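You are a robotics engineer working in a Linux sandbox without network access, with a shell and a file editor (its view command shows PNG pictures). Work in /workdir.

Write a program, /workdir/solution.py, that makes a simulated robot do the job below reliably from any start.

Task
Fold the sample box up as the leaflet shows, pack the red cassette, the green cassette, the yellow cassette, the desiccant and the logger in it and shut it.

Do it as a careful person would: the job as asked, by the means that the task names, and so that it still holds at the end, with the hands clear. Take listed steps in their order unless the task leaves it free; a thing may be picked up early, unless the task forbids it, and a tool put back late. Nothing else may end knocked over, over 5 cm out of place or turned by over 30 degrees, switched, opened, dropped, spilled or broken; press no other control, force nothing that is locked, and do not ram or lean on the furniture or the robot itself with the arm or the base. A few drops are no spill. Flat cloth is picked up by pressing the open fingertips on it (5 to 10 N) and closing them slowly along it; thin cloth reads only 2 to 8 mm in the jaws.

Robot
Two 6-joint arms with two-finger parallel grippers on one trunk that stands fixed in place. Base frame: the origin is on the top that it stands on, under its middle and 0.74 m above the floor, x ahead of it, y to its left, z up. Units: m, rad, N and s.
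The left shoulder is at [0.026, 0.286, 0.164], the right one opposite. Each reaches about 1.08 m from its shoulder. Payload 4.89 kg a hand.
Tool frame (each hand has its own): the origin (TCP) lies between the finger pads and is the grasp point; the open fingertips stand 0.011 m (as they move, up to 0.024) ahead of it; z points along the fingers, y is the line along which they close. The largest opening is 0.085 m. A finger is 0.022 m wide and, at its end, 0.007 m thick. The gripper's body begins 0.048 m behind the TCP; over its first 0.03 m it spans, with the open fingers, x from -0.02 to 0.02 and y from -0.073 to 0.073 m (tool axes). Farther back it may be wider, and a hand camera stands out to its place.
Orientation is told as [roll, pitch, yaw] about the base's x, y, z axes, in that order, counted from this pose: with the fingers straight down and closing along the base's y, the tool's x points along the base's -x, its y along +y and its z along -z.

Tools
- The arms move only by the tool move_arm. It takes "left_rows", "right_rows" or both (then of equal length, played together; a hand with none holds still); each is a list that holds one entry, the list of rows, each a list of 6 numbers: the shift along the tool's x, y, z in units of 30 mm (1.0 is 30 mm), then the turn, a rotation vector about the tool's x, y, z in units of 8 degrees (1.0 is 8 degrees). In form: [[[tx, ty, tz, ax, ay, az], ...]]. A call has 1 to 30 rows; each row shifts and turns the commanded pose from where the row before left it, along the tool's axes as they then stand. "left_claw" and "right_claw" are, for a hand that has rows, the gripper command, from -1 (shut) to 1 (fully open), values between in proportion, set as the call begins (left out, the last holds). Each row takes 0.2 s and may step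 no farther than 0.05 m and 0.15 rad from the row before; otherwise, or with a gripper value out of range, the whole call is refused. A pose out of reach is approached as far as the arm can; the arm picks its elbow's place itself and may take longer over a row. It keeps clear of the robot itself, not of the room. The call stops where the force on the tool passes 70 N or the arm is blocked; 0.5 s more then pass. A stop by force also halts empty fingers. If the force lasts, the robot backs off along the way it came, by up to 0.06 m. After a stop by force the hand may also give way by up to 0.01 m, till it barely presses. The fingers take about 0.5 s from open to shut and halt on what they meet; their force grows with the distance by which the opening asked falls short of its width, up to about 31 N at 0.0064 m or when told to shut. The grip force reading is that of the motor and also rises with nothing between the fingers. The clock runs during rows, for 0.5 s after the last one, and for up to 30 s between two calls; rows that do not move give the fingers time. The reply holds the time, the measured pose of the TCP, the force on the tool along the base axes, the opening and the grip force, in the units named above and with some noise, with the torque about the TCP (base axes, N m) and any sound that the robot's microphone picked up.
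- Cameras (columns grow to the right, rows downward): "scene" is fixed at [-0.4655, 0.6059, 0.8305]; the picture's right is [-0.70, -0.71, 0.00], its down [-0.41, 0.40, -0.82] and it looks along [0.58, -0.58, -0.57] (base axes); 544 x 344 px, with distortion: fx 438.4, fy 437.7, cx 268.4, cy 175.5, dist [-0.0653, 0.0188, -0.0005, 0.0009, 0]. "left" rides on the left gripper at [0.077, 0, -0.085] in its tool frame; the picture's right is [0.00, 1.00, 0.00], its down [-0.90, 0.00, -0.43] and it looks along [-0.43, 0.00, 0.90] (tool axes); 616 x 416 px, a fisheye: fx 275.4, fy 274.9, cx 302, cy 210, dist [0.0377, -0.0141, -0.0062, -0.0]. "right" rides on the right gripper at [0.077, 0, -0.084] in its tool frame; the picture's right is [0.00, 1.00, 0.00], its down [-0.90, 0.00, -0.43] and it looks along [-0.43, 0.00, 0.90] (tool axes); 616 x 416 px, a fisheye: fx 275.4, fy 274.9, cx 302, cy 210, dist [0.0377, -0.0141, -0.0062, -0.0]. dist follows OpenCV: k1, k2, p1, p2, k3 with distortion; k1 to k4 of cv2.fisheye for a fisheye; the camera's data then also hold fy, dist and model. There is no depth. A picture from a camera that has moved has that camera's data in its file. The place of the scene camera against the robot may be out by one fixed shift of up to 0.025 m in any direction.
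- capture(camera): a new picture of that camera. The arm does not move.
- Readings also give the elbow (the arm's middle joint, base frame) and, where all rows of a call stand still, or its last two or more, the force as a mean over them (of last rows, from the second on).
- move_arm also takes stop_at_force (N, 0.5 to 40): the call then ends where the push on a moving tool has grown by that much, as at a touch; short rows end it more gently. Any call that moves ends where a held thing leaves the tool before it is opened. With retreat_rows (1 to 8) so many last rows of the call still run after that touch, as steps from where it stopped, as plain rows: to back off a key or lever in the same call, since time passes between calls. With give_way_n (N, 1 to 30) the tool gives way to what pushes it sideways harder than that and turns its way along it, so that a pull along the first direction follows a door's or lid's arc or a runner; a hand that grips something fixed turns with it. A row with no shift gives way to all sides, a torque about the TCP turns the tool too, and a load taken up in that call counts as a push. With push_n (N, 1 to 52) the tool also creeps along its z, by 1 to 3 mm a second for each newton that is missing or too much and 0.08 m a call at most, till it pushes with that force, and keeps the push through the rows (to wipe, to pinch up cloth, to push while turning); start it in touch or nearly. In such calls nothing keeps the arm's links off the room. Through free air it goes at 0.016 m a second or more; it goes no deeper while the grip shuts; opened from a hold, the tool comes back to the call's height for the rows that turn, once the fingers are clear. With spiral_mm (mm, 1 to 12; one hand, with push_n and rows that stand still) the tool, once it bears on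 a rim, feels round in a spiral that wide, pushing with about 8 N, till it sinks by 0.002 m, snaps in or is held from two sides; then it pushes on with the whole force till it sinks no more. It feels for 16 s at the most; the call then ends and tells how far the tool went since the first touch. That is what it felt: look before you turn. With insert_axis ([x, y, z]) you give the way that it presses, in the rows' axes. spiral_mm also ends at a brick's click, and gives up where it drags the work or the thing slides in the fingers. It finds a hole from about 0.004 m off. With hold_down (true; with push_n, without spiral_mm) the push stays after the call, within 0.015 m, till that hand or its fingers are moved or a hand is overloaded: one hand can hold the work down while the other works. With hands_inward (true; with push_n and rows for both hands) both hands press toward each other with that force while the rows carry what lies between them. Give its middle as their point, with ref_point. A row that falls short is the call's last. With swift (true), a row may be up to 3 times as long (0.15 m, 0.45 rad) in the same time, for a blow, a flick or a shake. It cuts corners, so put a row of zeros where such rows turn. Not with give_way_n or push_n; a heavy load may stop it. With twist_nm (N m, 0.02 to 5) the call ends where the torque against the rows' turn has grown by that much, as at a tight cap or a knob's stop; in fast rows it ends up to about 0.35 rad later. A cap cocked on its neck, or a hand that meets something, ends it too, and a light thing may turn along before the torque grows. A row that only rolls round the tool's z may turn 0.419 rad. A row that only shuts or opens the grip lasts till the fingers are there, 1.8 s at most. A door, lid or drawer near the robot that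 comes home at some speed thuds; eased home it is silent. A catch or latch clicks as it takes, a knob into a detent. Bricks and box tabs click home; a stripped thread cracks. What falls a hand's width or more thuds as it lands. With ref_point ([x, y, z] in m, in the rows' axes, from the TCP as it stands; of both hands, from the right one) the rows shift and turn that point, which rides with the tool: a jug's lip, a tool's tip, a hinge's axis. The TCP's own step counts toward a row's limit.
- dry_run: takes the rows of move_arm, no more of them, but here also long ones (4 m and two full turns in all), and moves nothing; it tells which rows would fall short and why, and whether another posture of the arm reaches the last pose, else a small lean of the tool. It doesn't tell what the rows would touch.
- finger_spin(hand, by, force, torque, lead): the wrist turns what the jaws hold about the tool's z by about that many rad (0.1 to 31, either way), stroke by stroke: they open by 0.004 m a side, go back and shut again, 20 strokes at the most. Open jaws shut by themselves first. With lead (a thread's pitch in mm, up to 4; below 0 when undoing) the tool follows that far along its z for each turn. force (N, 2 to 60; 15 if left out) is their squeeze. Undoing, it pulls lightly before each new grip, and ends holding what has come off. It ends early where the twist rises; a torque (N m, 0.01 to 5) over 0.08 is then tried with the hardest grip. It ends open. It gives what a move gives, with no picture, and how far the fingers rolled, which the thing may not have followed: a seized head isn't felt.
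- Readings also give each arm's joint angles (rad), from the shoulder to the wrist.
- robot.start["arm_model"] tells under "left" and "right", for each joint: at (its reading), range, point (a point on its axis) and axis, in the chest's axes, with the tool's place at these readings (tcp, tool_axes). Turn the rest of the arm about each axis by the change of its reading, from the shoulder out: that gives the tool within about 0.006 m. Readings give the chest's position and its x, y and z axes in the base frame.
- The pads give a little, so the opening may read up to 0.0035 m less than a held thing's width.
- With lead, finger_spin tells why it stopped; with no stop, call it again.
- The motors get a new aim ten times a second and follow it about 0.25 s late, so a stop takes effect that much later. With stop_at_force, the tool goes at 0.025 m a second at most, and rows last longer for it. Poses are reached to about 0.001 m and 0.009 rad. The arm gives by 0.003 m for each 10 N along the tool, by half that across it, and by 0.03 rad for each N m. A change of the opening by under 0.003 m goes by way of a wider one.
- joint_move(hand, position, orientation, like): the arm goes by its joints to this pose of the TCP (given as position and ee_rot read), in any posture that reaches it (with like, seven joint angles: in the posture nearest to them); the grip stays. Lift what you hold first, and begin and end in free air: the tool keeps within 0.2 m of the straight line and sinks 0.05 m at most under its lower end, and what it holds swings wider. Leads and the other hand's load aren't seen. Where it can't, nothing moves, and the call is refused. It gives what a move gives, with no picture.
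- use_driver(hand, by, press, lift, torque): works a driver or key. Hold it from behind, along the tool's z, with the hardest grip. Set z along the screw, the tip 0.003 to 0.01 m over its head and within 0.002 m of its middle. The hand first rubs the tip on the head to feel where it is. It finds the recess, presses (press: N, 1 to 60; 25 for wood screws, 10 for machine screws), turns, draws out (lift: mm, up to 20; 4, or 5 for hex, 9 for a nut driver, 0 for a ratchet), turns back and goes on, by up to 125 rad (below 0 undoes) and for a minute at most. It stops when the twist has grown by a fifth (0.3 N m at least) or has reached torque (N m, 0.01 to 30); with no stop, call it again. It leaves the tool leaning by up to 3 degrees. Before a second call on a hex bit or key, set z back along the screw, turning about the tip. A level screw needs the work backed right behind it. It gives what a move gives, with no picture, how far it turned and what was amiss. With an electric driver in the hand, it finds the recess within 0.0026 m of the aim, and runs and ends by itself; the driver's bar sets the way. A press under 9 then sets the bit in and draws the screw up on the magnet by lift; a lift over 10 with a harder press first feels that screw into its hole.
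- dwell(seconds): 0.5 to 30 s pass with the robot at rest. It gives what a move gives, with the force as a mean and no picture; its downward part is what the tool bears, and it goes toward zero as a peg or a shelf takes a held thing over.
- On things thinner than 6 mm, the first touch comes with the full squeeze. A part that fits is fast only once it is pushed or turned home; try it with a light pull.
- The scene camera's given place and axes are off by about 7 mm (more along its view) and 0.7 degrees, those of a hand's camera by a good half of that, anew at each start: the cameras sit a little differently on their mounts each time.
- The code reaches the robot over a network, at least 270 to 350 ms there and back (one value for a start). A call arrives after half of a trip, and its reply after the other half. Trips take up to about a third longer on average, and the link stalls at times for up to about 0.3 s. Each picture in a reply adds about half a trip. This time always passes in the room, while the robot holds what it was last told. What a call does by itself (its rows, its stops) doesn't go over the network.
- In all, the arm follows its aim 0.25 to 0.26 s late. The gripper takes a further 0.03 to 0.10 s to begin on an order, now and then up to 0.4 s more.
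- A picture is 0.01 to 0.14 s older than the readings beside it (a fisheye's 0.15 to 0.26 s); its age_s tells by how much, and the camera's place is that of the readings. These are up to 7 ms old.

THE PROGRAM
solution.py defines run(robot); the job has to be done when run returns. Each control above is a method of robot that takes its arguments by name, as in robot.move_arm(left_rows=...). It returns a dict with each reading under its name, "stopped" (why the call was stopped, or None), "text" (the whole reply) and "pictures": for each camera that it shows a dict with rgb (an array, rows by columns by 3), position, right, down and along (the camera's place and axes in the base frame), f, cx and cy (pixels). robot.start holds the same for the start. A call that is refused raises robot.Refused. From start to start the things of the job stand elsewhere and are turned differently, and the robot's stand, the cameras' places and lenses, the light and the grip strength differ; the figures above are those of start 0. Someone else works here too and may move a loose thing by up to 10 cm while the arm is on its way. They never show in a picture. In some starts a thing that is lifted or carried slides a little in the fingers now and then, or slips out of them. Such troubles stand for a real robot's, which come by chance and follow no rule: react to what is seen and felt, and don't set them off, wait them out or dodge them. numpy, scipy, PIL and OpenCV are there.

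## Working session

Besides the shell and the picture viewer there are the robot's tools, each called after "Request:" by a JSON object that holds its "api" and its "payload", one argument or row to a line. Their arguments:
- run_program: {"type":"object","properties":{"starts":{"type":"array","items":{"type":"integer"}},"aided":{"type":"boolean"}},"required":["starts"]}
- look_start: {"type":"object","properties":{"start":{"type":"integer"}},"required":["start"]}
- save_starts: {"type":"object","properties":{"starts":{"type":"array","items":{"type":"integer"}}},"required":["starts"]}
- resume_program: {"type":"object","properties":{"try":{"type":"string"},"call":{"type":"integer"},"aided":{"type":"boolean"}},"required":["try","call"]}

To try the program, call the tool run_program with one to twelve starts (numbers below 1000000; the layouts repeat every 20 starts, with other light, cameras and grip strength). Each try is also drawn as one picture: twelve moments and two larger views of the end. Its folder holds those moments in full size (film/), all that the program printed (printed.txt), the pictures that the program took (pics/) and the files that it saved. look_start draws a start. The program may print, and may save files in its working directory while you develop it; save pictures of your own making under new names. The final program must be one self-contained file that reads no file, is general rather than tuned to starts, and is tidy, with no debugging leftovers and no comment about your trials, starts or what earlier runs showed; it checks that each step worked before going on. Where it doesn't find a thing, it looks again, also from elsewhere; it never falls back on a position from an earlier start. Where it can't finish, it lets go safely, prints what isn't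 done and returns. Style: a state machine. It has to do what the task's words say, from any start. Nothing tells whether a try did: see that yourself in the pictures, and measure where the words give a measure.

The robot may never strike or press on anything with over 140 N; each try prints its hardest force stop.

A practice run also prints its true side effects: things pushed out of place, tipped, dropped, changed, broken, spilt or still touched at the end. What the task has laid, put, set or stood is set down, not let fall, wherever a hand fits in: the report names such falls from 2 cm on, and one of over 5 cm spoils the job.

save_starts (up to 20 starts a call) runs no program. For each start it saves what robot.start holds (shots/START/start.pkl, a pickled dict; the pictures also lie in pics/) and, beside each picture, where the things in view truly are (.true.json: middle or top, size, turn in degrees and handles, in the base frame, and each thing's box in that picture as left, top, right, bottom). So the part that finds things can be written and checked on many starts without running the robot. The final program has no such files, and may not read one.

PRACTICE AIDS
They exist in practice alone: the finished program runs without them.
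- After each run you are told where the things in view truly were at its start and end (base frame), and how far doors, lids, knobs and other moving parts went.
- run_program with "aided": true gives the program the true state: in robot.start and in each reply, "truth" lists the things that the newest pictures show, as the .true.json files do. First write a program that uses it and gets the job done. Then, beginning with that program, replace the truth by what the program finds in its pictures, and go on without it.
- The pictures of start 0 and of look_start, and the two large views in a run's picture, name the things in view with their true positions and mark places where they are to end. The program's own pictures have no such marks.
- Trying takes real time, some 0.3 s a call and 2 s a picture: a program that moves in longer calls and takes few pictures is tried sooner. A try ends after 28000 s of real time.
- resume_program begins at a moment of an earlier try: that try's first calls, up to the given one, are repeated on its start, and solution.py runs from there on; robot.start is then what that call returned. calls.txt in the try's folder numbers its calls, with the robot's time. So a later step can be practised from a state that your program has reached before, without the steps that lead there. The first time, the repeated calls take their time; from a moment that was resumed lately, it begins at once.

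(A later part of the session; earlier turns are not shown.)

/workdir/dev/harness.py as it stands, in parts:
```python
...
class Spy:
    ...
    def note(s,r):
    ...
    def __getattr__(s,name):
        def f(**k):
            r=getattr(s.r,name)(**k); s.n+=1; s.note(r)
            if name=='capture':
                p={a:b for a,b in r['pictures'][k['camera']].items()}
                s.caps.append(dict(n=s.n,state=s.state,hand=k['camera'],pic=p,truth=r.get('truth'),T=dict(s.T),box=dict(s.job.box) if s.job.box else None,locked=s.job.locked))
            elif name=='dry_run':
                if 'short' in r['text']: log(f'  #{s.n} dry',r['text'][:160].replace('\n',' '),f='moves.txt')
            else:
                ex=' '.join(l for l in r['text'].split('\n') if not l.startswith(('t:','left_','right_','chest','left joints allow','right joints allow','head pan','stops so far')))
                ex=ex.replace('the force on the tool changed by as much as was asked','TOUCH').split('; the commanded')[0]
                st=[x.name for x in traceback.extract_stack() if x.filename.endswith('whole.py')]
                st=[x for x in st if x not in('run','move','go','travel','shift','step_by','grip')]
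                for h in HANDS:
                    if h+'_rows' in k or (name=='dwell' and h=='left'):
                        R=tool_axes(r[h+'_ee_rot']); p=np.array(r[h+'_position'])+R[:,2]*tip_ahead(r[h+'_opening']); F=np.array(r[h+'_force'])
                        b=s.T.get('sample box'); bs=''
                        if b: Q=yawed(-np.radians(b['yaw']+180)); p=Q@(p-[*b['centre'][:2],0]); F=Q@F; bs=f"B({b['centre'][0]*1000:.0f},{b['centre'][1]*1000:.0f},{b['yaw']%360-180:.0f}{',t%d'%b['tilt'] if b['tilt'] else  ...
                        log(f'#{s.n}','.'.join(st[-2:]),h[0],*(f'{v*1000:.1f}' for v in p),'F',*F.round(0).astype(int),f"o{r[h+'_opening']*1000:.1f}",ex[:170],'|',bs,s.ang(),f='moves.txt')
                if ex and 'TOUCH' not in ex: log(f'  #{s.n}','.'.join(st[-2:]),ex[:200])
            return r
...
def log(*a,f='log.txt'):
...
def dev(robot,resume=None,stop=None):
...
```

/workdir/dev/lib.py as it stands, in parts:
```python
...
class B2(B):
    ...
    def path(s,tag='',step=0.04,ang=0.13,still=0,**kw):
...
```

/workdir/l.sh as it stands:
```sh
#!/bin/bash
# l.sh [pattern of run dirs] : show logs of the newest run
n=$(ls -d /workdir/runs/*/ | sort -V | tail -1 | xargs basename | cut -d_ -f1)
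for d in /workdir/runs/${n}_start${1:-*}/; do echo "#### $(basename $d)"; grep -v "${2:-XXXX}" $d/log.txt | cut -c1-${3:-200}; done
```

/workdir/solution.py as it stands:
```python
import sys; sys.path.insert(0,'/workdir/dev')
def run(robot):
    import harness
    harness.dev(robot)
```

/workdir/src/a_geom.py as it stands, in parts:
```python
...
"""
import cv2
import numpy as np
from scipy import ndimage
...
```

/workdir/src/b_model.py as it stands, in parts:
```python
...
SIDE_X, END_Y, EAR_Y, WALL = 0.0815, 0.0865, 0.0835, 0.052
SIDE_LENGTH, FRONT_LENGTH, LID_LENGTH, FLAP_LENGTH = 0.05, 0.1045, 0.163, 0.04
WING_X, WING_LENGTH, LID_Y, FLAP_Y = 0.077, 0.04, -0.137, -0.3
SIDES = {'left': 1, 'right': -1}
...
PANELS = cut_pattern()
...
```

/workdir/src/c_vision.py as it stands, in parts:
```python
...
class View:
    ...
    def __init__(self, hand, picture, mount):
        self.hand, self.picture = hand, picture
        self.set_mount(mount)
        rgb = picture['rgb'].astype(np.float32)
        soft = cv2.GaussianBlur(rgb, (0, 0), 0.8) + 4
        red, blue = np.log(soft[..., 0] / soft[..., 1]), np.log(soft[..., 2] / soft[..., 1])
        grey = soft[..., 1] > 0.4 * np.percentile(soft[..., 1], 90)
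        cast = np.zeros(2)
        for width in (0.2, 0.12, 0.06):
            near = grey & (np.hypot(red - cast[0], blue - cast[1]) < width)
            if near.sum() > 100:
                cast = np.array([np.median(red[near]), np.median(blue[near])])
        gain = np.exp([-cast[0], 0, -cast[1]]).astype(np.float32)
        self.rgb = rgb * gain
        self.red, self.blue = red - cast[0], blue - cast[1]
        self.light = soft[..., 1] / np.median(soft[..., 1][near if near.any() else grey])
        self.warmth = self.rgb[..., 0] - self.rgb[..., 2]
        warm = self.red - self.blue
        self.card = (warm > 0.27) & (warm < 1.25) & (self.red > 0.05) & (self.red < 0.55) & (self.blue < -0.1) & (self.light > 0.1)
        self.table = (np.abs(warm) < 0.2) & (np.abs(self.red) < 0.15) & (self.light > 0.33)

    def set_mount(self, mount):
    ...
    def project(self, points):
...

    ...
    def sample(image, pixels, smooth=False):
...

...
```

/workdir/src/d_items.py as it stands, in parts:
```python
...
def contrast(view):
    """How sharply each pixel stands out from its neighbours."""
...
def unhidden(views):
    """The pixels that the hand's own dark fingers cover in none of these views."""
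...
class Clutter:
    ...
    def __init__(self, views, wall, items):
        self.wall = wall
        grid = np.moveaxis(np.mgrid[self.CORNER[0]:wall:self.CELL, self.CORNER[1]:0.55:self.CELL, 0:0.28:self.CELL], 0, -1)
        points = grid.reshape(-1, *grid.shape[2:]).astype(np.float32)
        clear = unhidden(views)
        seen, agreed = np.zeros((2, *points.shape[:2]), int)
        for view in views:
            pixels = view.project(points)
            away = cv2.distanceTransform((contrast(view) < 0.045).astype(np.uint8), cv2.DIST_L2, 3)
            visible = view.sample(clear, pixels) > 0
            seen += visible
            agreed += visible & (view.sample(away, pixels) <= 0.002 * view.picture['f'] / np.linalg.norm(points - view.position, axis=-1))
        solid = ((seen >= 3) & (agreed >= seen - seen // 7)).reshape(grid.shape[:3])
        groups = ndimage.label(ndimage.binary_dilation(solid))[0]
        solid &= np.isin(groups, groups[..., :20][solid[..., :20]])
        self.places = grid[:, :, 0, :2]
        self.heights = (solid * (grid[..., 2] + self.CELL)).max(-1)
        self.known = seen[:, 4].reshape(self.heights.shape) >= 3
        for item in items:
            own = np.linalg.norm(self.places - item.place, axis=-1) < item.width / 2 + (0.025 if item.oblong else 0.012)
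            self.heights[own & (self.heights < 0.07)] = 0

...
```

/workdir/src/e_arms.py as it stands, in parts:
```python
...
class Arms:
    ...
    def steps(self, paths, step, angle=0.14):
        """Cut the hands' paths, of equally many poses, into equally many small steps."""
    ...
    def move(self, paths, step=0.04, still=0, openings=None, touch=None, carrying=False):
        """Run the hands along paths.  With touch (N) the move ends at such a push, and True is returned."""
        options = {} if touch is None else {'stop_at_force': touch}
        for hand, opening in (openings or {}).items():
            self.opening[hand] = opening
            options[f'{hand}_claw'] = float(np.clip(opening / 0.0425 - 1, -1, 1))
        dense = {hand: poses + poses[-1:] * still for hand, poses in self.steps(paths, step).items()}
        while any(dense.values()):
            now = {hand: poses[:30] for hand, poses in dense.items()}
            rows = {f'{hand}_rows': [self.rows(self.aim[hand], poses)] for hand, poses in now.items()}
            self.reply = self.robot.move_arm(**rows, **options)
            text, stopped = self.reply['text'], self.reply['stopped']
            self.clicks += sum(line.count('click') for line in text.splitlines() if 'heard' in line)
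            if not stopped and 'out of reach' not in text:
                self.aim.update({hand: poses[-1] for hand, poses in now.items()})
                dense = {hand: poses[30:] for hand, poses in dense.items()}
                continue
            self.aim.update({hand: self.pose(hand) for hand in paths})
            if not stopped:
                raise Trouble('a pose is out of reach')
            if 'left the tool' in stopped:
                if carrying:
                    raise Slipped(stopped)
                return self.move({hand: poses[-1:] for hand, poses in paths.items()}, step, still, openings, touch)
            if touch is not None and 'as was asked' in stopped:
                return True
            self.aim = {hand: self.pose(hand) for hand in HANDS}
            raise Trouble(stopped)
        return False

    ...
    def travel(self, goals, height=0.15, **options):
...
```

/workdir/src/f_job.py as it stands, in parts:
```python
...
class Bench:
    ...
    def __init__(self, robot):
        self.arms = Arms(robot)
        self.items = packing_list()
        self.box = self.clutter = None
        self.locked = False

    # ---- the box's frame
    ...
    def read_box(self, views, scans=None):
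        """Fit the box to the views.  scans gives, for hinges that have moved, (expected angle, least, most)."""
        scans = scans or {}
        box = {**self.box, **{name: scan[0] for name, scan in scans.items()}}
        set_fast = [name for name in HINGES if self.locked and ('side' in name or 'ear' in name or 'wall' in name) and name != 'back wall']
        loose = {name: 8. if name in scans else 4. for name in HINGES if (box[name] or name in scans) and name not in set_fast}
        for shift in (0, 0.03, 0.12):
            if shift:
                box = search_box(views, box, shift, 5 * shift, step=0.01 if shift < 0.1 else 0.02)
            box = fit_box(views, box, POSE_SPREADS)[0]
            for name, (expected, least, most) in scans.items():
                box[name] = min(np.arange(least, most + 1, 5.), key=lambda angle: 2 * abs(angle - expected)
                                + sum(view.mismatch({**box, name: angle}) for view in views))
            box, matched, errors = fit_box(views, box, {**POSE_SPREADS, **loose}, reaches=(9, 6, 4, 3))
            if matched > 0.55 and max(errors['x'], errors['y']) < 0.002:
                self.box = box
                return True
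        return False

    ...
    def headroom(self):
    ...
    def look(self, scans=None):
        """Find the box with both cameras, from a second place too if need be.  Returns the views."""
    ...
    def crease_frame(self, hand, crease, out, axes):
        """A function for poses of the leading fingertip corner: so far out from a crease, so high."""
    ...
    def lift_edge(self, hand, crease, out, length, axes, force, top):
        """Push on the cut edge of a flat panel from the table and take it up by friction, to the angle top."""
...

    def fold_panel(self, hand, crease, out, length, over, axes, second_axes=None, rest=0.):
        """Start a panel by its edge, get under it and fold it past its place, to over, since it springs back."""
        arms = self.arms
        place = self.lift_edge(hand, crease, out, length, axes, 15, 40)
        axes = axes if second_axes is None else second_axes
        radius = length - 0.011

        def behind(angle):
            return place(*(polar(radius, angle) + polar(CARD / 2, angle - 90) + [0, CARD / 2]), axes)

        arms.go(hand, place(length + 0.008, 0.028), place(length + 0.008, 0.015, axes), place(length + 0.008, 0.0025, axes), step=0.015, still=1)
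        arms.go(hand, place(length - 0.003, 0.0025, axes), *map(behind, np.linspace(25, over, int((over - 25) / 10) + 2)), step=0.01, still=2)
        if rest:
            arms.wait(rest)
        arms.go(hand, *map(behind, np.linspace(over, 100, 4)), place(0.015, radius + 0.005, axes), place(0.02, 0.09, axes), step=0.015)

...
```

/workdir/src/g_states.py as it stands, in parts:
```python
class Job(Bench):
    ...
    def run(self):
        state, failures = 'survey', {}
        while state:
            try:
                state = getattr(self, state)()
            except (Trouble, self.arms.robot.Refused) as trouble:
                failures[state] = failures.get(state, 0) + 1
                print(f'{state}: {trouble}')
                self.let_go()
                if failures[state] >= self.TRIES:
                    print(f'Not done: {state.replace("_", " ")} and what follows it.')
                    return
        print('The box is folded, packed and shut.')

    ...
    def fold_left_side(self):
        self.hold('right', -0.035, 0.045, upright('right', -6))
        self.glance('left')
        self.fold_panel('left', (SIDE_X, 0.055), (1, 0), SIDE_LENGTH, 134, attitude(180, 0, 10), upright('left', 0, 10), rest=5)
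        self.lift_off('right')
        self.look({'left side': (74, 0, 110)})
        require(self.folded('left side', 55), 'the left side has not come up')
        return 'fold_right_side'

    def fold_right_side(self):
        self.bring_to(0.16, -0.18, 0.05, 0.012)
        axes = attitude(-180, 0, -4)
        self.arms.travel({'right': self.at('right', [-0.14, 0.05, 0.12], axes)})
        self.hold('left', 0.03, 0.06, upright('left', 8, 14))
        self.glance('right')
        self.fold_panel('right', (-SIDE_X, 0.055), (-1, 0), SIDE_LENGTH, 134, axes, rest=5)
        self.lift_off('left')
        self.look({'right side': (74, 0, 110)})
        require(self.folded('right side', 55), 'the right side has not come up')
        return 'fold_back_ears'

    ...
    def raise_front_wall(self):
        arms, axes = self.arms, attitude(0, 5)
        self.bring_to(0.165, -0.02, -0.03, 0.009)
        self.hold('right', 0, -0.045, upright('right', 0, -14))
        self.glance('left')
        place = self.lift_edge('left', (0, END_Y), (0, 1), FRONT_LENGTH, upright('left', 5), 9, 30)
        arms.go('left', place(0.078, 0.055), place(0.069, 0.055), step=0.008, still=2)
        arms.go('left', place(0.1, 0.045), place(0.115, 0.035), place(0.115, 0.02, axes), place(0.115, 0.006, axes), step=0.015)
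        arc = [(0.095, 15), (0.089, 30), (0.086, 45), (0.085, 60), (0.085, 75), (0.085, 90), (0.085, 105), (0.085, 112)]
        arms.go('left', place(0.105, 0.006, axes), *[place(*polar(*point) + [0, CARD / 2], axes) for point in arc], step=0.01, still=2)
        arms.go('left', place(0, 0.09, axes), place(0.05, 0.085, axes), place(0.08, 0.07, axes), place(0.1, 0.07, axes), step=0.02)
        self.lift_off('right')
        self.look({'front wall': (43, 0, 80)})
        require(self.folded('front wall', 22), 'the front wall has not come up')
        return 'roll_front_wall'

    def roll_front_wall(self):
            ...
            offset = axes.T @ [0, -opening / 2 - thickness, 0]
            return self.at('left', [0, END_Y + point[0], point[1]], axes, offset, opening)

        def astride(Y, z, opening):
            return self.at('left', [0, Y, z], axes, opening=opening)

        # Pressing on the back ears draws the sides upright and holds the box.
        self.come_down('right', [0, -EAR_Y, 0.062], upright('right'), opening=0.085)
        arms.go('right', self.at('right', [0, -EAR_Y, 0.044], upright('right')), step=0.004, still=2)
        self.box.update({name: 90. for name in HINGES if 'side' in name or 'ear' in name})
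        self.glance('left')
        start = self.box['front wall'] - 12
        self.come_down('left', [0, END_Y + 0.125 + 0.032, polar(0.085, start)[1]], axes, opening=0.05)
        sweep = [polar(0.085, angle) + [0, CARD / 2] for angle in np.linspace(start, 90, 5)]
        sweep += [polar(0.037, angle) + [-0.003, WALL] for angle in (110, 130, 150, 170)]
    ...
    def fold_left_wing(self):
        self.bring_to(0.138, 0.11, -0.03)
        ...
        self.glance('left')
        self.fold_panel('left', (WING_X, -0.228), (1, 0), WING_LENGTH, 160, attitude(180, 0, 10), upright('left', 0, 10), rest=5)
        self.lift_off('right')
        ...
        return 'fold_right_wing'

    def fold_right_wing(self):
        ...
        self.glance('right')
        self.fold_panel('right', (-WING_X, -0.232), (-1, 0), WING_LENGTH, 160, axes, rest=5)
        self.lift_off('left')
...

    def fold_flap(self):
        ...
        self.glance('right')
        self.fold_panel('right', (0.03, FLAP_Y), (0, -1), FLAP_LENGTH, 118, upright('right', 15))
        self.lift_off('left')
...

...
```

```bash
cd /workdir; for r in 035 037; do cat runs/$r*/solution.py; cut -c1-200 runs/$r*/log.txt | tail -26; done; sed -n 1,60p dev/core.py | grep -n "def at\|def rep\|def tip\|def ahead" -A6
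```

```text
import sys; sys.path.insert(0,'/workdir/dev')
from steps import *
def run(robot):
    b=Bot(robot); b.op={'left':0,'right':0.085}; b.cap('left'); b.locate()
    roll(b); b.cap('scene'); b.cap('left')
#2 open l -0.6 156.2 59.9 F 0.1 -0.7 -0.5 op50.5  | B(167,-18,1) FW=43 IW=1 LBE=89 LFE=89 LS=91 RBE=89 RFE=88 RS=91
#3 over l 0.2 47.1 59.2 F 0.7 1.5 3.0 op50.5  | B(167,-18,1) FW=90 IW=10 LBE=89 LFE=90 LS=91 RBE=89 RFE=90 RS=91
#4 A190 l -0.1 46.2 47.3 F -0.1 0.8 1.6 op51.1  | B(167,-18,1) FW=90 IW=10 LBE=89 LFE=90 LS=91 RBE=89 RFE=90 RS=91
#5 A205 l -0.2 48.4 39.2 F 0.4 -0.7 4.2 op46.0  | B(167,-18,1) FW=90 IW=12 LBE=89 LFE=90 LS=91 RBE=89 RFE=90 RS=91
#6 A220 l 0.2 52.0 32.6 F -0.9 -1.0 4.8 op40.8  | B(167,-18,1) FW=90 IW=26 LBE=89 LFE=90 LS=91 RBE=89 RFE=90 RS=91
#7 A235 l 0.2 58.5 25.4 F -0.6 -1.9 3.8 op32.8  | B(168,-17,1) FW=90 IW=40 LBE=88 LFE=90 LS=91 RBE=88 RFE=90 RS=91
#8 A250 l 0.2 65.7 21.7 F -0.2 -2.8 3.7 op24.1  | B(167,-17,1) FW=90 IW=54 LBE=88 LFE=90 LS=91 RBE=88 RFE=90 RS=91
#9 A260 l 0.0 72.2 21.1 F 0.7 -0.9 7.9 op20.5  | B(167,-17,1) FW=89 IW=62 LBE=87 LFE=90 LS=91 RBE=88 RFE=90 RS=91
#10 A270 l 0.2 76.6 21.4 F 0.2 -3.5 7.3 op19.3  | B(167,-16,1) FW=89 IW=69 LBE=86 LFE=90 LS=91 RBE=87 RFE=90 RS=92
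#11 A270 l 0.3 80.8 21.4 F -0.5 -3.9 6.3 op19.3  | B(167,-16,1) FW=89 IW=71 LBE=86 LFE=90 LS=91 RBE=87 RFE=90 RS=92
#12 opened l 0.6 81.2 24.0 F -0.4 -1.2 1.4 op41.0  | B(167,-17,1) FW=87 IW=60 LBE=87 LFE=90 LS=91 RBE=87 RFE=90 RS=92
#13 up l -1.7 83.0 99.0 F -0.4 0.0 0.3 op40.6  | B(167,-16,1) FW=52 IW=39 LBE=85 LFE=89 LS=91 RBE=86 RFE=88 RS=92
import sys; sys.path.insert(0,'/workdir/dev')
from steps import *
def run(robot):
    b=Bot(robot); b.op={'left':0,'right':0.085}; b.cap('left'); b.locate(); b.rep('left')
    h='left'; R=att(0); Y0=0.0865
    b.go(h,b.at(h,[0,Y0+0.002-0.016,0.02],R,op=0.032),op=0.032,still=2); b.rep(h,'open')
    b.go(h,b.at(h,[0,Y0+0.002-0.016,0.007],R),step=0.005,still=2); b.rep(h,'low')
    b.go(h,b.at(h,[0,Y0+0.002-0.010,0.006],R,op=0.01),op=0,step=0.003,still=4); b.rep(h,'pinch')
    b.go(h,b.at(h,[0,Y0+0.002-0.005,0.006],R,op=0.01),op=0,step=0.003,still=4); b.rep(h,'pinch')
    b.dwell(2); b.rep(h,'dwell'); log(b.last['text'])
    b.cap('left')
    b.go(h,b.cmd[h],op=0.04,still=2); b.rep(h,'opened'); b.by(h,[0,0,0.08]); b.rep(h,'up'); b.cap('left')
#5 pinch l 0.2 83.5 5.3 F 0.5 -4.2 3.9 op9.3 g39  | B(167,-16,1) FW=90 IW=109 LBE=85 LFE=90 RBE=86 RFE=90 RS=92 WT=71
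#6 dwell l 0.1 84.1 5.2 F -1.7 0.9 11.4 op9.3 g39  | B(167,-16,1) FW=90 IW=108 LBE=84 LFE=90 RBE=85 RFE=90 RS=92 WT=72
t: 238.4
left_position: [0.1661, 0.0674, 0.0297]
left_ee_rot: [-0.009, 0.0, -3.129]
left_force: [-1.7, 0.9, 11.4]
left_mean force: [-0.19, -1.81, 6.14]
left_wrist_torque: [-0.14, 0.31, -0.17]
left_opening: 0.0093
left_grasp_force: 38.7
left_joint angles: [0.909, 0.031, 0.0, 2.478, 2.503, 1.576, -2.22]
left_elbow: [0.0611, 0.4048, 0.591]
right_position: [0.1679, -0.1014, 0.0453]
right_ee_rot: [0.002, -0.002, 1.581]
right_force: [-0.3, -0.3, 7.4]
right_mean force: [-0.4, 0.47, 7.05]
right_wrist_torque: [-0.01, -0.02, -0.01]
right_opening: 0.0881
right_grasp_force: 0.1
right_joint angles: [0.833, -0.106, 0.0, 2.546, 2.44, 1.567, -0.749]
right_elbow: [0.0244, -0.4487, 0.5851]
chest position: [-0.0, 0.0, 0.164]
chest axes: [[1.0, 0.0, 0.0001], [0.0, 1.0, 0.0], [-0.0001, 0.0, 1.0]]
head pan, tilt: [-0.079, 1.127]
#8 opened l -0.1 84.5 5.8 F 0.1 -0.2 0.0 op40.2 g0  | B(167,-16,1) FW=90 IW=104 LBE=84 LFE=90 LS=91 RBE=85 RFE=90 RS=92 WT=75
#9 up l 0.9 84.5 86.3 F 0.2 -0.6 -0.6 op40.2 g0  | B(167,-16,1) FW=90 IW=103 LBE=84 LFE=90 LS=91 RBE=85 RFE=90 RS=92 WT=76
5:def att(yaw_cam, lx=0., ly=0.):
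6-    """tool pointing down, camera toward azimuth yaw_cam (deg), body leaning toward +x by lx, +y by ly (deg)"""
7-    return rotv([-rad(ly),rad(lx),0])@rpy(0,0,rad(yaw_cam)-np.pi)
8-class Bot:
9-    strict=True
10-    def __init__(s,robot):
11-        s.r=robot; s.last=robot.start; s.cmd={h:s.pose(h) for h in HANDS}; s.op={h:s.last[h+'_opening'] for h in HANDS}
--
31:    def at(s,h,P,R,off=(0,0,0),op=None):
32-        """pose with the fingertip point (plus off, tool axes) at P; box frame"""
33-        op=s.op[h] if op is None else op
34-        Rw=Rz(s.a)@R
35-        return s.c+Rz(s.a)@np.array(P,float)-Rw@(np.array(off,float)+[0,0,tipz(op)]),Rw
36:    def tip(s,h,off=(0,0,0)):
37-        p,R=s.pose(h); return Rz(-s.a)@(p+R@(np.array(off,float)+[0,0,tipz(max(0,min(0.085,s.last[h+'_opening'])))])-s.c)
38:    def rep(s,h,tag='',off=(0,0,0)):
39-        r=s.last
40-        ex=' '.join(l for l in r['text'].split('\n') if not l.startswith(('t:','left_','right_','chest','left joints allow','right joints allow','head pan','stops so far')))
41-        ex=ex.replace('the force on the tool changed by as much as was asked','TOUCH').split('; the commanded')[0].replace('stopped in row','stop').replace(' hand)',')').replace('out of reach, approached as far as the arm can','REACH')
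42-        log(f'#{s.n}',tag,h[0],' '.join(f'{v*1000:.1f}' for v in s.tip(h,off)),'F',*s.force(h).round(1),f"op{r[h+"_opening"]*1000:.1f} g{r[h+"_grasp_force"]:.0f}",ex[:150],'|',angs(r))
43-    def move(s,step=0.04,ang=0.13,still=0,ops=None,**kw):
44-        P={h:list(kw.pop(h)) for h in HANDS if h in kw}
```

```bash
cd /workdir; python - <<'E'
import re
def sub(f,a,b,n=1):
    s=open(f).read(); assert s.count(a)>=1,(f,a); open(f,'w').write(s.replace(a,b) if n==0 else s.replace(a,b,n))
sub('src/a_geom.py','import cv2\n','import re\n\nimport cv2\n')
sub('src/e_arms.py','''                return self.move({hand: poses[-1:] for hand, poses in paths.items()}, step, still, openings, touch)
''','''                row = int(re.search(r'row (\\d+)', text).group(1))
                dense = self.steps({hand: poses[row - 1:] for hand, poses in dense.items()}, step)
                continue
''')
sub('src/g_states.py',"self.look({'front wall': (43, 0, 80)})","self.look({'front wall': (40, 0, 80), 'wall top': (28, 0, 70), 'inner wall': (1, 0, 40)})")
sub('src/g_states.py',"[0, -EAR_Y, 0.044]","[0, -EAR_Y, 0.032]")
sub('dev/harness.py',"r=getattr(s.r,name)(**k); s.n+=1; s.note(r)","t0=time.time(); r=getattr(s.r,name)(**k); s.n+=1; t1=time.time(); s.note(r); log(s.n,name,f'{t1-t0:.1f} {time.time()-t1:.1f}',r.get('t'),f='times.txt')")
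E
cat > solution.py <<'E'
import sys; sys.path.insert(0,'/workdir/dev')
def run(robot):
    import harness
    harness.dev(robot,resume='/workdir/runs/065_start31/st_160.pkl',stop='fold_left_wing')
E
```

```text
(no output)
```

Request:
{"api": "resume_program", "payload": {
  "try": "065_start31",
  "call": 160,
  "aided": true
}}

```text
start 31: the program ran to its end; ended at 584 s after 79 calls; force stops 0; side effects: none; picture: runs/066_start31/film.png
truly, at the start (base frame, m): sample box middle [0.149, -0.244, 0.002], turned -163.0 degrees; red cassette middle [0.44, 0.359, 0.016], turned -123.0 degrees; sample box inside top [0.149, -0.246, 0.003], turned -163.0 degrees; green cassette middle [0.416, 0.028, 0.016], turned -44.0 degrees; yellow cassette middle [0.335, 0.054, 0.016], turned -41.0 degrees; desiccant middle [0.335, 0.224, 0.015], turned 68.0 degrees; logger middle [0.575, 0.084, 0.01], turned 126.0 degrees; salt pot middle [0.459, 0.115, 0.03], turned -79.0 degrees; leaflet middle [0.48, -0.339, 0.133], turned -89.0 degrees; weighing dish middle [0.579, 0.275, 0.012], turned -95.0 degrees; spare beaker middle [0.518, -0.005, 0.048], turned -93.0 degrees; sample box left back ear middle [0.283, -0.32, 0.002], turned to 0.0 degrees (shut 90.0, open 0.0); sample box left side middle [0.251, -0.213, 0.002], turned to 0.0 degrees (shut 90.0, open 0.0); sample box left lid wing middle [0.306, -0.428, 0.002], turned to 0.0 degrees (shut 90.0, open 0.0); sample box left front ear middle [0.218, -0.106, 0.002], turned to -0.0 degrees (shut 90.0, open 0.0)
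truly, at the end (base frame, m): sample box middle [0.168, 0.099, 0.002], turned -180.0 degrees; red cassette middle [0.44, 0.359, 0.016], turned -123.0 degrees; sample box inside top [0.168, 0.098, 0.003], turned -180.0 degrees; green cassette middle [0.416, 0.028, 0.016], turned -44.0 degrees; yellow cassette middle [0.335, 0.054, 0.016], turned -41.0 degrees; desiccant middle [0.335, 0.224, 0.015], turned 68.0 degrees; logger middle [0.575, 0.084, 0.01], turned 126.0 degrees; sample box wall top middle [0.167, 0.183, 0.052], turned to 90.6 degrees (shut 90.0, open 0.0); sample box left side middle [0.249, 0.1, 0.027], turned to 90.5 degrees (shut 90.0, open 0.0); sample box front wall middle [0.167, 0.186, 0.027], turned to 89.4 degrees (shut 90.0, open 0.0); sample box inner wall middle [0.167, 0.179, 0.027], turned to 88.6 degrees (shut 90.0, open 0.0); sample box left lid wing middle [0.266, -0.122, 0.002], turned to 0.2 degrees (shut 90.0, open 0.0); sample box left back ear middle [0.222, 0.015, 0.026], turned to 87.0 degrees (shut 90.0, open 0.0); sample box lid middle [0.169, -0.119, 0.002], turned to -0.5 degrees (shut 90.0, open 0.0); sample box back wall middle [0.168, -0.012, 0.002], turned to 0.4 degrees (shut 90.0, open 0.0); sample box lid flap middle [0.17, -0.221, 0.002], turned to 0.2 degrees (shut 90.0, open 0.0)
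truly, parts that move: sample box left back ear turns from 90 (shut) to 0 (open) degrees: 0 at the start, 0 to 161.2 on the way, 87 at the end; sample box left side turns from 90 (shut) to 0 (open) degrees: 0 at the start, 0 to 128.9 on the way, 90.5 at the end; sample box left lid wing turns from 90 (shut) to 0 (open) degrees: 0 at the start, 0 to 0.2 on the way, 0.2 at the end; sample box left front ear turns from 90 (shut) to 0 (open) degrees: -0 at the start, -0 to 162.9 on the way, 89.6 at the end; sample box front wall turns from 90 (shut) to 0 (open) degrees: -0 at the start, -0 to 90.7 on the way, 89.4 at the end; sample box wall top turns from 90 (shut) to 0 (open) degrees: -0 at the start, -0 to 98.2 on the way, 90.6 at the end; sample box inner wall turns from 90 (shut) to 0 (open) degrees: 0 at the start, 0 to 108.8 on the way, 88.6 at the end; sample box right side turns from 90 (shut) to 0 (open) degrees: 0 at the start, 0 to 127.6 on the way, 91.4 at the end
```

```bash
cd /workdir; ./l.sh; d=$(ls -d runs/*/ | sort -V | tail -1); head -40 $d/times.txt | tr '\n' ';'
```

```text
#### 066_start31
== raise_front_wall #160 t=392 LBE=88 LFE=88 LS=68 RFE=89
  #164 glance (171,-17,0) err 0.4 -1.3 0.8 
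  #179 read_box (171,-17,0) err 0.7 0.0 0.6 
== roll_front_wall #179 t=442 FW=44 IW=3 LBE=88 LFE=88 LS=68 RFE=89 WT=23
  #183 glance (171,-17,0) err -0.9 -0.4 0.7 
  #190 roll_front_wall stopped in row 4 (left hand): the held thing left the tool
== press_tabs #199 t=486 FW=90 IW=102 LBE=88 LFE=90 LS=92 RBE=90 RFE=90 WT=77
  #202 press_tabs heard: click, click
  #209 read_box (171,-18,1) err -0.6 -2.1 0.3 BIG
== crease_back_wall #209 t=503 FW=89 IW=89 LBE=87 LFE=90 LS=92 WT=91
  #219 read_box (168,101,0) err -1.4 -1.6 0.6 
  #223 glance (168,101,0) err -1.2 -2.1 0.5 BIG
  #239 read_box (168,99,0) err -1.0 -1.7 0.7 
END #239 FW=89 IW=89 LBE=87 LFE=90 LS=90 WT=91 cpu 2
161 move_arm 6.7 0.0 395.9;162 move_arm 6.3 0.0 399.2;163 move_arm 6.5 0.0 401.7;164 capture 2.8 0.0 None;165 move_arm 11.3 0.0 405.8;166 move_arm 11.0 0.0 409.4;167 move_arm 6.5 0.0 411.6;168 move_arm 6.8 0.0 413.7;169 move_arm 7.8 0.0 416.1;170 move_arm 7.0 0.0 418.2;171 move_arm 13.3 0.0 423.1;172 move_arm 21.7 0.0 429.1;173 move_arm 8.0 0.0 431.6;174 move_arm 3.7 0.0 433.0;175 move_arm 6.5 0.0 436.3;176 move_arm 7.1 0.0 439.8;177 move_arm 2.7 0.0 441.8;178 capture 2.2 0.0 None;179 capture 2.7 0.0 None;180 move_arm 5.4 0.0 446.3;181 move_arm 3.2 0.0 447.7;182 move_arm 6.2 0.0 450.6;183 capture 2.3 0.0 None;184 move_arm 9.1 0.0 454.6;185 move_arm 4.8 0.0 456.5;186 move_arm 15.8 0.0 462.6;187 move_arm 6.5 0.0 464.8;188 move_arm 4.8 0.0 466.5;189 move_arm 4.6 0.0 468.1;190 move_arm 4.5 0.0 469.6;191 move_arm 2.9 0.0 470.7;192 move_arm 6.1 0.0 472.5;193 move_arm 4.0 0.0 474.0;194 move_arm 4.4 0.0 475.5;195 move_arm 5.7 0.0 477.4;196 move_arm 7.4 0.0 479.8;197 move_arm 6.3 0.0 482.0;198 move_arm 6.0 0.0 484.3;199 move_arm 3.6 0.0 485.6;200 move_arm 6.4 0.0 487.9;
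```

```bash
cd /workdir; ls -la --time-style=full-iso runs/062_*/ | awk '{print $7,$9}' | grep -v 00:00:00; nproc; d=$(ls -d runs/*/ | sort -V | tail -1);  grep -E '^#(17[0-9]|18[0-9]|19[0-9]|20[0-4]|22[4-9]|23[0-4]) ' $d/moves.txt | cut -c1-200
```

```text
 
 
18:09:29.582952590 .
18:57:46.999058489 ..
18:09:16.034952095 data.pkl
18:09:29.574952590 film
18:09:16.023026271 pics
18:07:24.800810861 printed.txt
18:07:24.296700401 solution.py
 
 
 
18:09:24.762952414 .
18:57:46.999058489 ..
18:09:11.570951932 data.pkl
18:09:24.754952414 film
18:09:11.558374667 pics
18:07:24.408125734 printed.txt
18:07:23.874943766 solution.py
 
 
 
18:09:20.842952271 .
18:57:46.999058489 ..
18:09:07.646951789 data.pkl
18:09:20.834952271 film
18:09:07.636721571 pics
18:07:23.259755243 printed.txt
18:07:22.748893163 solution.py
2
#170 raise_front_wall l -8.5 165.5 54.4 F -1 3 2 o0.1  | B(171,-17,0) FW=10 IW=14 LBE=88 LS=68 RBE=89 RFE=89 RS=66 WT=49
#171 raise_front_wall l -13.1 207.3 6.0 F 1 1 0 o0.1  | B(171,-17,0) FW=1 IW=2 LBE=88 LS=68 RBE=89 RFE=89 RS=66 WT=22
#172 raise_front_wall l -11.7 61.1 82.1 F 0 1 2 o0.1  | B(172,-17,0) FW=91 IW=8 LBE=88 LFE=103 RBE=89 RFE=104 RS=67 WT=38
#173 raise_front_wall l -14.1 191.9 71.6 F 0 -1 0 o0.1  | B(172,-17,0) FW=45 IW=3 LBE=88 LS=68 RBE=89 RFE=89 RS=67 WT=23
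#174 raise_front_wall.lift_off r -1.1 -45.1 12.6 F 0 0 1 o0.3  | B(171,-17,0) FW=44 IW=3 LBE=88 LS=68 RBE=89 RFE=89 RS=67 WT=23
#175 look.stand_back l 95.3 95.3 167.1 F 0 0 -1 o0.1  | B(171,-17,0) FW=44 IW=3 LBE=88 LFE=88 LS=68 RBE=89 RFE=89 RS=67
#176 look.stand_back r 94.9 -199.2 175.6 F 0 0 0 o0.3  | B(171,-17,0) FW=44 IW=3 LBE=88 LFE=88 LS=68 RFE=89 WT=23
#177 look.stand_back l 97.5 97.7 179.9 F 0 0 0 o85.4  | B(171,-17,0) FW=44 IW=3 LBE=88 LFE=88 LS=68 RFE=89 WT=23
#177 look.stand_back r 97.2 -200.3 188.5 F 0 -1 0 o85.2  | B(171,-17,0) FW=44 IW=3 LBE=88 LFE=88 LS=68 RFE=89 WT=23
#180 roll_front_wall.come_down r 0.9 -81.7 74.0 F -1 0 0 o85.2  | B(171,-17,0) IW=3 LBE=88 LFE=88 LS=68 RBE=89 RS=67 WT=23
#181 roll_front_wall.come_down r 1.2 -81.8 60.1 F 0 -1 -1 o85.2  | B(171,-17,0) IW=3 LBE=88 LFE=88 LS=68 RBE=89 RFE=89 RS=67
#182 roll_front_wall r 1.4 -82.6 34.0 F 0 0 11 o88.0  | B(171,-17,0) IW=3 LBE=87 LFE=88 LS=92 RBE=88 RS=91
#184 roll_front_wall.come_down l -4.0 243.8 75.3 F 0 0 0 o50.2  | B(171,-17,0) FW=44 IW=3 LBE=86 LS=92 RBE=88 RS=92 WT=23
#185 roll_front_wall.come_down l -3.8 244.0 49.8 F -1 0 0 o50.2  | B(171,-17,0) FW=44 IW=3 LBE=86 LS=92 RBE=88 RS=92 WT=23
#186 roll_front_wall l -1.5 78.2 60.8 F 2 1 4 o50.7  | B(171,-17,0) FW=90 IW=12 LBE=86 LFE=90 LS=92 RBE=88 RFE=90 WT=66
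#187 roll_front_wall l -1.2 68.9 48.0 F 0 0 4 o51.6  | B(171,-17,0) FW=90 IW=23 LBE=86 LFE=90 RBE=88 RFE=90 RS=92 WT=72
#188 roll_front_wall l -0.9 69.0 39.5 F 1 0 3 o45.9  | B(171,-17,0) FW=88 IW=21 LBE=86 LFE=90 RBE=88 RFE=90 RS=92 WT=90
#189 roll_front_wall l -0.3 71.5 32.0 F -2 -2 6 o41.4  | B(170,-17,0) FW=89 IW=29 LBE=86 LFE=90 RBE=88 RFE=90 RS=92 WT=98
#190 roll_front_wall l -1.4 72.8 26.6 F 1 -1 3 o32.2 stopped in row 4 (left hand): the held thing left the tool | B(171,-17,0) FW=89 IW=38 LBE=86 LFE=90 RBE=88 RFE=90 RS=91 WT=97
#191 roll_front_wall l -1.4 73.8 24.7 F 0 -2 4 o32.2  | B(171,-16,0) FW=89 IW=42 LBE=86 LFE=90 RBE=88 RFE=90 RS=91 WT=98
#192 roll_front_wall l 0.0 77.7 20.1 F -1 -2 3 o23.8  | B(171,-16,1) FW=89 IW=58 LBE=86 LFE=90 LS=91 RBE=88 RFE=90 WT=98
#193 roll_front_wall l -0.0 78.5 20.0 F 1 -1 3 o20.4  | B(171,-15,1) FW=89 IW=67 LBE=84 LFE=90 LS=91 RBE=86 RFE=90 WT=94
#194 roll_front_wall l -0.8 71.2 19.2 F -1 1 1 o33.0  | B(171,-15,1) FW=90 IW=51 LBE=84 LFE=90 RBE=87 RFE=90 RS=91 WT=92
#195 roll_front_wall l -0.2 71.4 7.1 F 1 1 3 o32.8  | B(171,-16,1) FW=90 IW=54 LBE=85 LFE=90 RBE=88 RFE=90 RS=91 WT=97
#196 roll_front_wall l -0.2 83.6 7.0 F -1 3 2 o9.4  | B(171,-22,1) FW=90 IW=109 LBE=93 LFE=90 LS=92 RBE=95 RFE=90 WT=71
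#197 roll_front_wall l 0.2 83.2 6.8 F 0 -3 2 o9.4  | B(171,-18,1) FW=90 IW=109 LBE=88 LFE=90 LS=92 RBE=91 RFE=90 WT=72
#198 roll_front_wall l 0.2 83.3 8.6 F 0 0 0 o40.1  | B(171,-18,1) FW=90 IW=102 LBE=88 LFE=90 LS=92 RBE=91 RFE=90 WT=77
#199 roll_front_wall l -0.4 83.8 88.3 F 0 0 0 o40.1  | B(171,-18,1) FW=90 IW=102 LBE=88 LFE=90 LS=92 RBE=90 RFE=90 WT=77
#200 press_tabs.come_down l -1.3 82.3 74.6 F 0 -1 0 o0.0  | B(171,-18,1) FW=90 IW=101 LBE=88 LFE=90 LS=92 RBE=90 RFE=90 WT=78
#201 press_tabs.come_down l -1.1 81.9 62.6 F 0 1 0 o0.0  | B(171,-18,1) FW=90 IW=101 LBE=88 LFE=90 LS=92 RBE=90 RFE=90 WT=78
#202 press_tabs l -0.8 80.6 52.7 F -7 3 21 o0.0 heard: click, click | B(171,-18,1) FW=90 IW=89 LBE=88 LFE=90 LS=92 RBE=90 RFE=90 WT=91
#203 press_tabs l -1.3 82.3 86.3 F 0 0 0 o0.0  | B(171,-18,1) FW=89 IW=89 LBE=88 LFE=90 LS=92 RBE=90 RFE=90 WT=91
#204 press_tabs.lift_off r -0.0 -82.5 54.2 F 0 1 -1 o85.2  | B(171,-18,1) FW=89 IW=89 LBE=87 LFE=90 LS=92 RBE=89 RFE=90 WT=91
#224 lift_edge.come_down l 21.0 104.1 77.3 F 0 1 0 o0.0  | B(168,101,0) FW=89 IW=89 LFE=90 WT=90
#225 lift_edge.come_down l 21.0 104.4 8.8 F 0 0 0 o0.0  | B(168,101,0) FW=89 IW=89 LFE=90 LS=91 WT=90
#226 crease_back_wall.lift_edge l 21.0 104.6 0.4 F 0 0 3 o0.0  | B(168,101,0) FW=89 IW=89 LFE=90 LS=91 WT=90
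#227 crease_back_wall.lift_edge l 20.5 101.4 0.7 F 1 20 6 o0.0  | B(168,98,0) FW=91 IW=89 LFE=91 LS=91 WT=90
#228 crease_back_wall.lift_edge l 21.3 78.5 111.2 F -1 5 3 o0.0  | B(168,78,0,t39) FW=89 IW=89 LFE=90 LS=91 WT=90
#229 crease_back_wall l 21.6 9.1 150.7 F 0 1 -1 o0.0  | B(169,5,0,t94) FW=89 IW=89 LBE=89 LFE=90 LS=91 LID=11 WT=90
#230 crease_back_wall l 21.9 125.4 91.2 F 0 -1 -1 o0.0  | B(168,88,0,t28) BW=28 FW=89 IW=89 LFE=90 WT=90
#231 crease_back_wall l 29.5 1.8 164.8 F 0 0 0 o0.0  | B(168,88,0,t28) FW=89 IW=89 LFE=90 LS=90 WT=90
#232 crease_back_wall l 28.3 85.2 53.4 F -1 0 1 o0.0  | B(168,98,0) FW=89 IW=89 LFE=90 LS=90 WT=91
#233 crease_back_wall l 29.0 23.9 140.4 F 0 1 1 o0.0  | B(168,98,0) IW=89 LFE=90 LS=90 WT=91
#234 crease_back_wall.lift_off r 30.1 -237.8 15.5 F 0 0 0 o0.0  | B(168,99,0) IW=89 LFE=90 LS=90 WT=91
```

```bash
cd /workdir; cat > dev/ed.py <<'E'
def sub(f,a,b,n=1):
    f='/workdir/'+f; s=open(f).read(); assert s.count(a)>=1,(f,a); open(f,'w').write(s.replace(a,b) if n==0 else s.replace(a,b,n))
E
python - <<'E'
import sys; sys.path.insert(0,'dev')
from ed import sub
sub('src/c_vision.py','''        gain = np.exp([-cast[0], 0, -cast[1]]).astype(np.float32)
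        self.rgb = rgb * gain
        self.red, self.blue = red - cast[0], blue - cast[1]
        self.light = soft[..., 1] / np.median(soft[..., 1][near if near.any() else grey])
        self.warmth = self.rgb[..., 0] - self.rgb[..., 2]
        warm = self.red - self.blue
        self.card = (warm > 0.27) & (warm < 1.25) & (self.red > 0.05) & (self.red < 0.55) & (self.blue < -0.1) & (self.light > 0.1)
        self.table = (np.abs(warm) < 0.2) & (np.abs(self.red) < 0.15) & (self.light > 0.33)
''','''        self.gain = np.exp([-cast[0], 0, -cast[1]]).astype(np.float32)
        red, blue = red - cast[0], blue - cast[1]
        warm = red - blue
        self.light = soft[..., 1] / np.median(soft[..., 1][near if near.any() else grey])
        self.warmth = rgb[..., 0] * self.gain[0] - rgb[..., 2] * self.gain[2]
        self.card = (warm > 0.27) & (warm < 1.25) & (red > 0.05) & (red < 0.55) & (blue < -0.1) & (self.light > 0.1)
        self.table = (np.abs(warm) < 0.2) & (np.abs(red) < 0.15) & (self.light > 0.33)

    @property
    def rgb(self):
        return self.picture['rgb'] * self.gain
''')
sub('src/d_items.py','''        points = grid.reshape(-1, *grid.shape[2:]).astype(np.float32)
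        clear = unhidden(views)
        seen, agreed = np.zeros((2, *points.shape[:2]), int)
        for view in views:
            pixels = view.project(points)
            away = cv2.distanceTransform((contrast(view) < 0.045).astype(np.uint8), cv2.DIST_L2, 3)
            visible = view.sample(clear, pixels) > 0
            seen += visible
            agreed += visible & (view.sample(away, pixels) <= 0.002 * view.picture['f'] / np.linalg.norm(points - view.position, axis=-1))
        solid = ((seen >= 3) & (agreed >= seen - seen // 7)).reshape(grid.shape[:3])
''','''        clear = unhidden(views).astype(np.float32)
        seen, agreed = np.zeros((2, *grid.shape[:3]), np.uint8)
        for view in views:
            away = cv2.distanceTransform((contrast(view) < 0.045).astype(np.uint8), cv2.DIST_L2, 3)
            for k, points in enumerate(grid):
                pixels = view.project(points)
                visible = view.sample(clear, pixels) > 0
                seen[k] += visible
                agreed[k] += visible & (view.sample(away, pixels) <= 0.002 * view.picture['f'] / np.linalg.norm(points - view.position, axis=-1))
        solid = (seen >= 3) & (agreed >= seen - seen // 7)
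''')
sub('src/d_items.py',"self.places = grid[:, :, 0, :2]","self.places = grid[:, :, 0, :2].copy()")
sub('src/d_items.py',"self.known = seen[:, 4].reshape(self.heights.shape) >= 3","self.known = seen[..., 4] >= 3")

# state machine with re-look
sub('src/g_states.py','''        state, failures = 'survey', {}
        while state:
            try:
                state = getattr(self, state)()
            except (Trouble, self.arms.robot.Refused) as trouble:
''','''        state, failures, shaken = 'survey', {}, False
        while state:
            try:
                if shaken and self.clutter:
                    self.look({name: (self.box[name], 0, 120) for name in self.working})
                shaken = False
                state = getattr(self, state)()
            except (Trouble, self.arms.robot.Refused) as trouble:
                shaken = True
''')
sub('src/f_job.py',"        self.locked = False\n","        self.locked = False      # the tabs are home, so the tray's walls no longer move\n        self.working = []        # the hinges that the present step moves\n")
sub('src/f_job.py','''            for name, (expected, least, most) in scans.items():
''','''            for name, (expected, least, most) in list(scans.items()) * min(len(scans), 2):
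''')
sub('src/f_job.py','''    def fold_panel(self, hand, crease, out, length, over, axes, second_axes=None, rest=0.):
        """Start a panel by its edge, get under it and fold it past its place, to over, since it springs back."""
        arms = self.arms
        place = self.lift_edge(hand, crease, out, length, axes, 15, 40)
        axes = axes if second_axes is None else second_axes
        radius = length - 0.011
''','''    def fold_panel(self, hand, name, crease, over, axes, second_axes=None, rest=0.):
        """Start a panel by its edge, get under it and fold it past its place, to over, since it springs back."""
        arms, (_, hinge, out, outline) = self.arms, PANELS[name]
        length = max(np.subtract(outline, hinge) @ out)
        radius = length - 0.011
        place = self.crease_frame(hand, crease, out, axes)
        if self.box[name] < 17:
            self.lift_edge(hand, crease, out, length, axes, 15, 40)
        else:
            arms.travel({hand: place(length + 0.008, 0.075)}, self.headroom(), openings={hand: 0})
        axes = axes if second_axes is None else second_axes
''')
sub('src/g_states.py',"self.fold_panel('left', (SIDE_X, 0.055), (1, 0), SIDE_LENGTH, 134,","self.fold_panel('left', 'left side', (SIDE_X, 0.055), 134,")
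sub('src/g_states.py',"self.fold_panel('right', (-SIDE_X, 0.055), (-1, 0), SIDE_LENGTH, 134,","self.fold_panel('right', 'right side', (-SIDE_X, 0.055), 134,")
sub('src/g_states.py',"self.fold_panel('left', (WING_X, -0.228), (1, 0), WING_LENGTH, 160,","self.fold_panel('left', 'left wing', (WING_X, -0.228), 160,")
sub('src/g_states.py',"self.fold_panel('right', (-WING_X, -0.232), (-1, 0), WING_LENGTH, 160,","self.fold_panel('right', 'right wing', (-WING_X, -0.232), 160,")
sub('src/g_states.py',"self.fold_panel('right', (0.03, FLAP_Y), (0, -1), FLAP_LENGTH, 118,","self.fold_panel('right', 'flap', (0.03, FLAP_Y), 118,")
sub('src/b_model.py',"SIDE_LENGTH, FRONT_LENGTH, LID_LENGTH, FLAP_LENGTH = 0.05, 0.1045, 0.163, 0.04\nWING_X, WING_LENGTH, LID_Y, FLAP_Y = 0.077, 0.04, -0.137, -0.3","FRONT_LENGTH, LID_LENGTH = 0.1045, 0.163\nWING_X, LID_Y, FLAP_Y = 0.077, -0.137, -0.3")
E
grep -n "def fold_left_side" src/g_states.py; cat /sys/fs/cgroup/memory.max; free -m
```

```text
104:    def fold_left_side(self):
               total        used        free      shared  buff/cache   available
Mem:            3984         215        3862          13          60        3769
Swap:              0           0           0cat: /sys/fs/cgroup/memory.max: No such file or directory
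```

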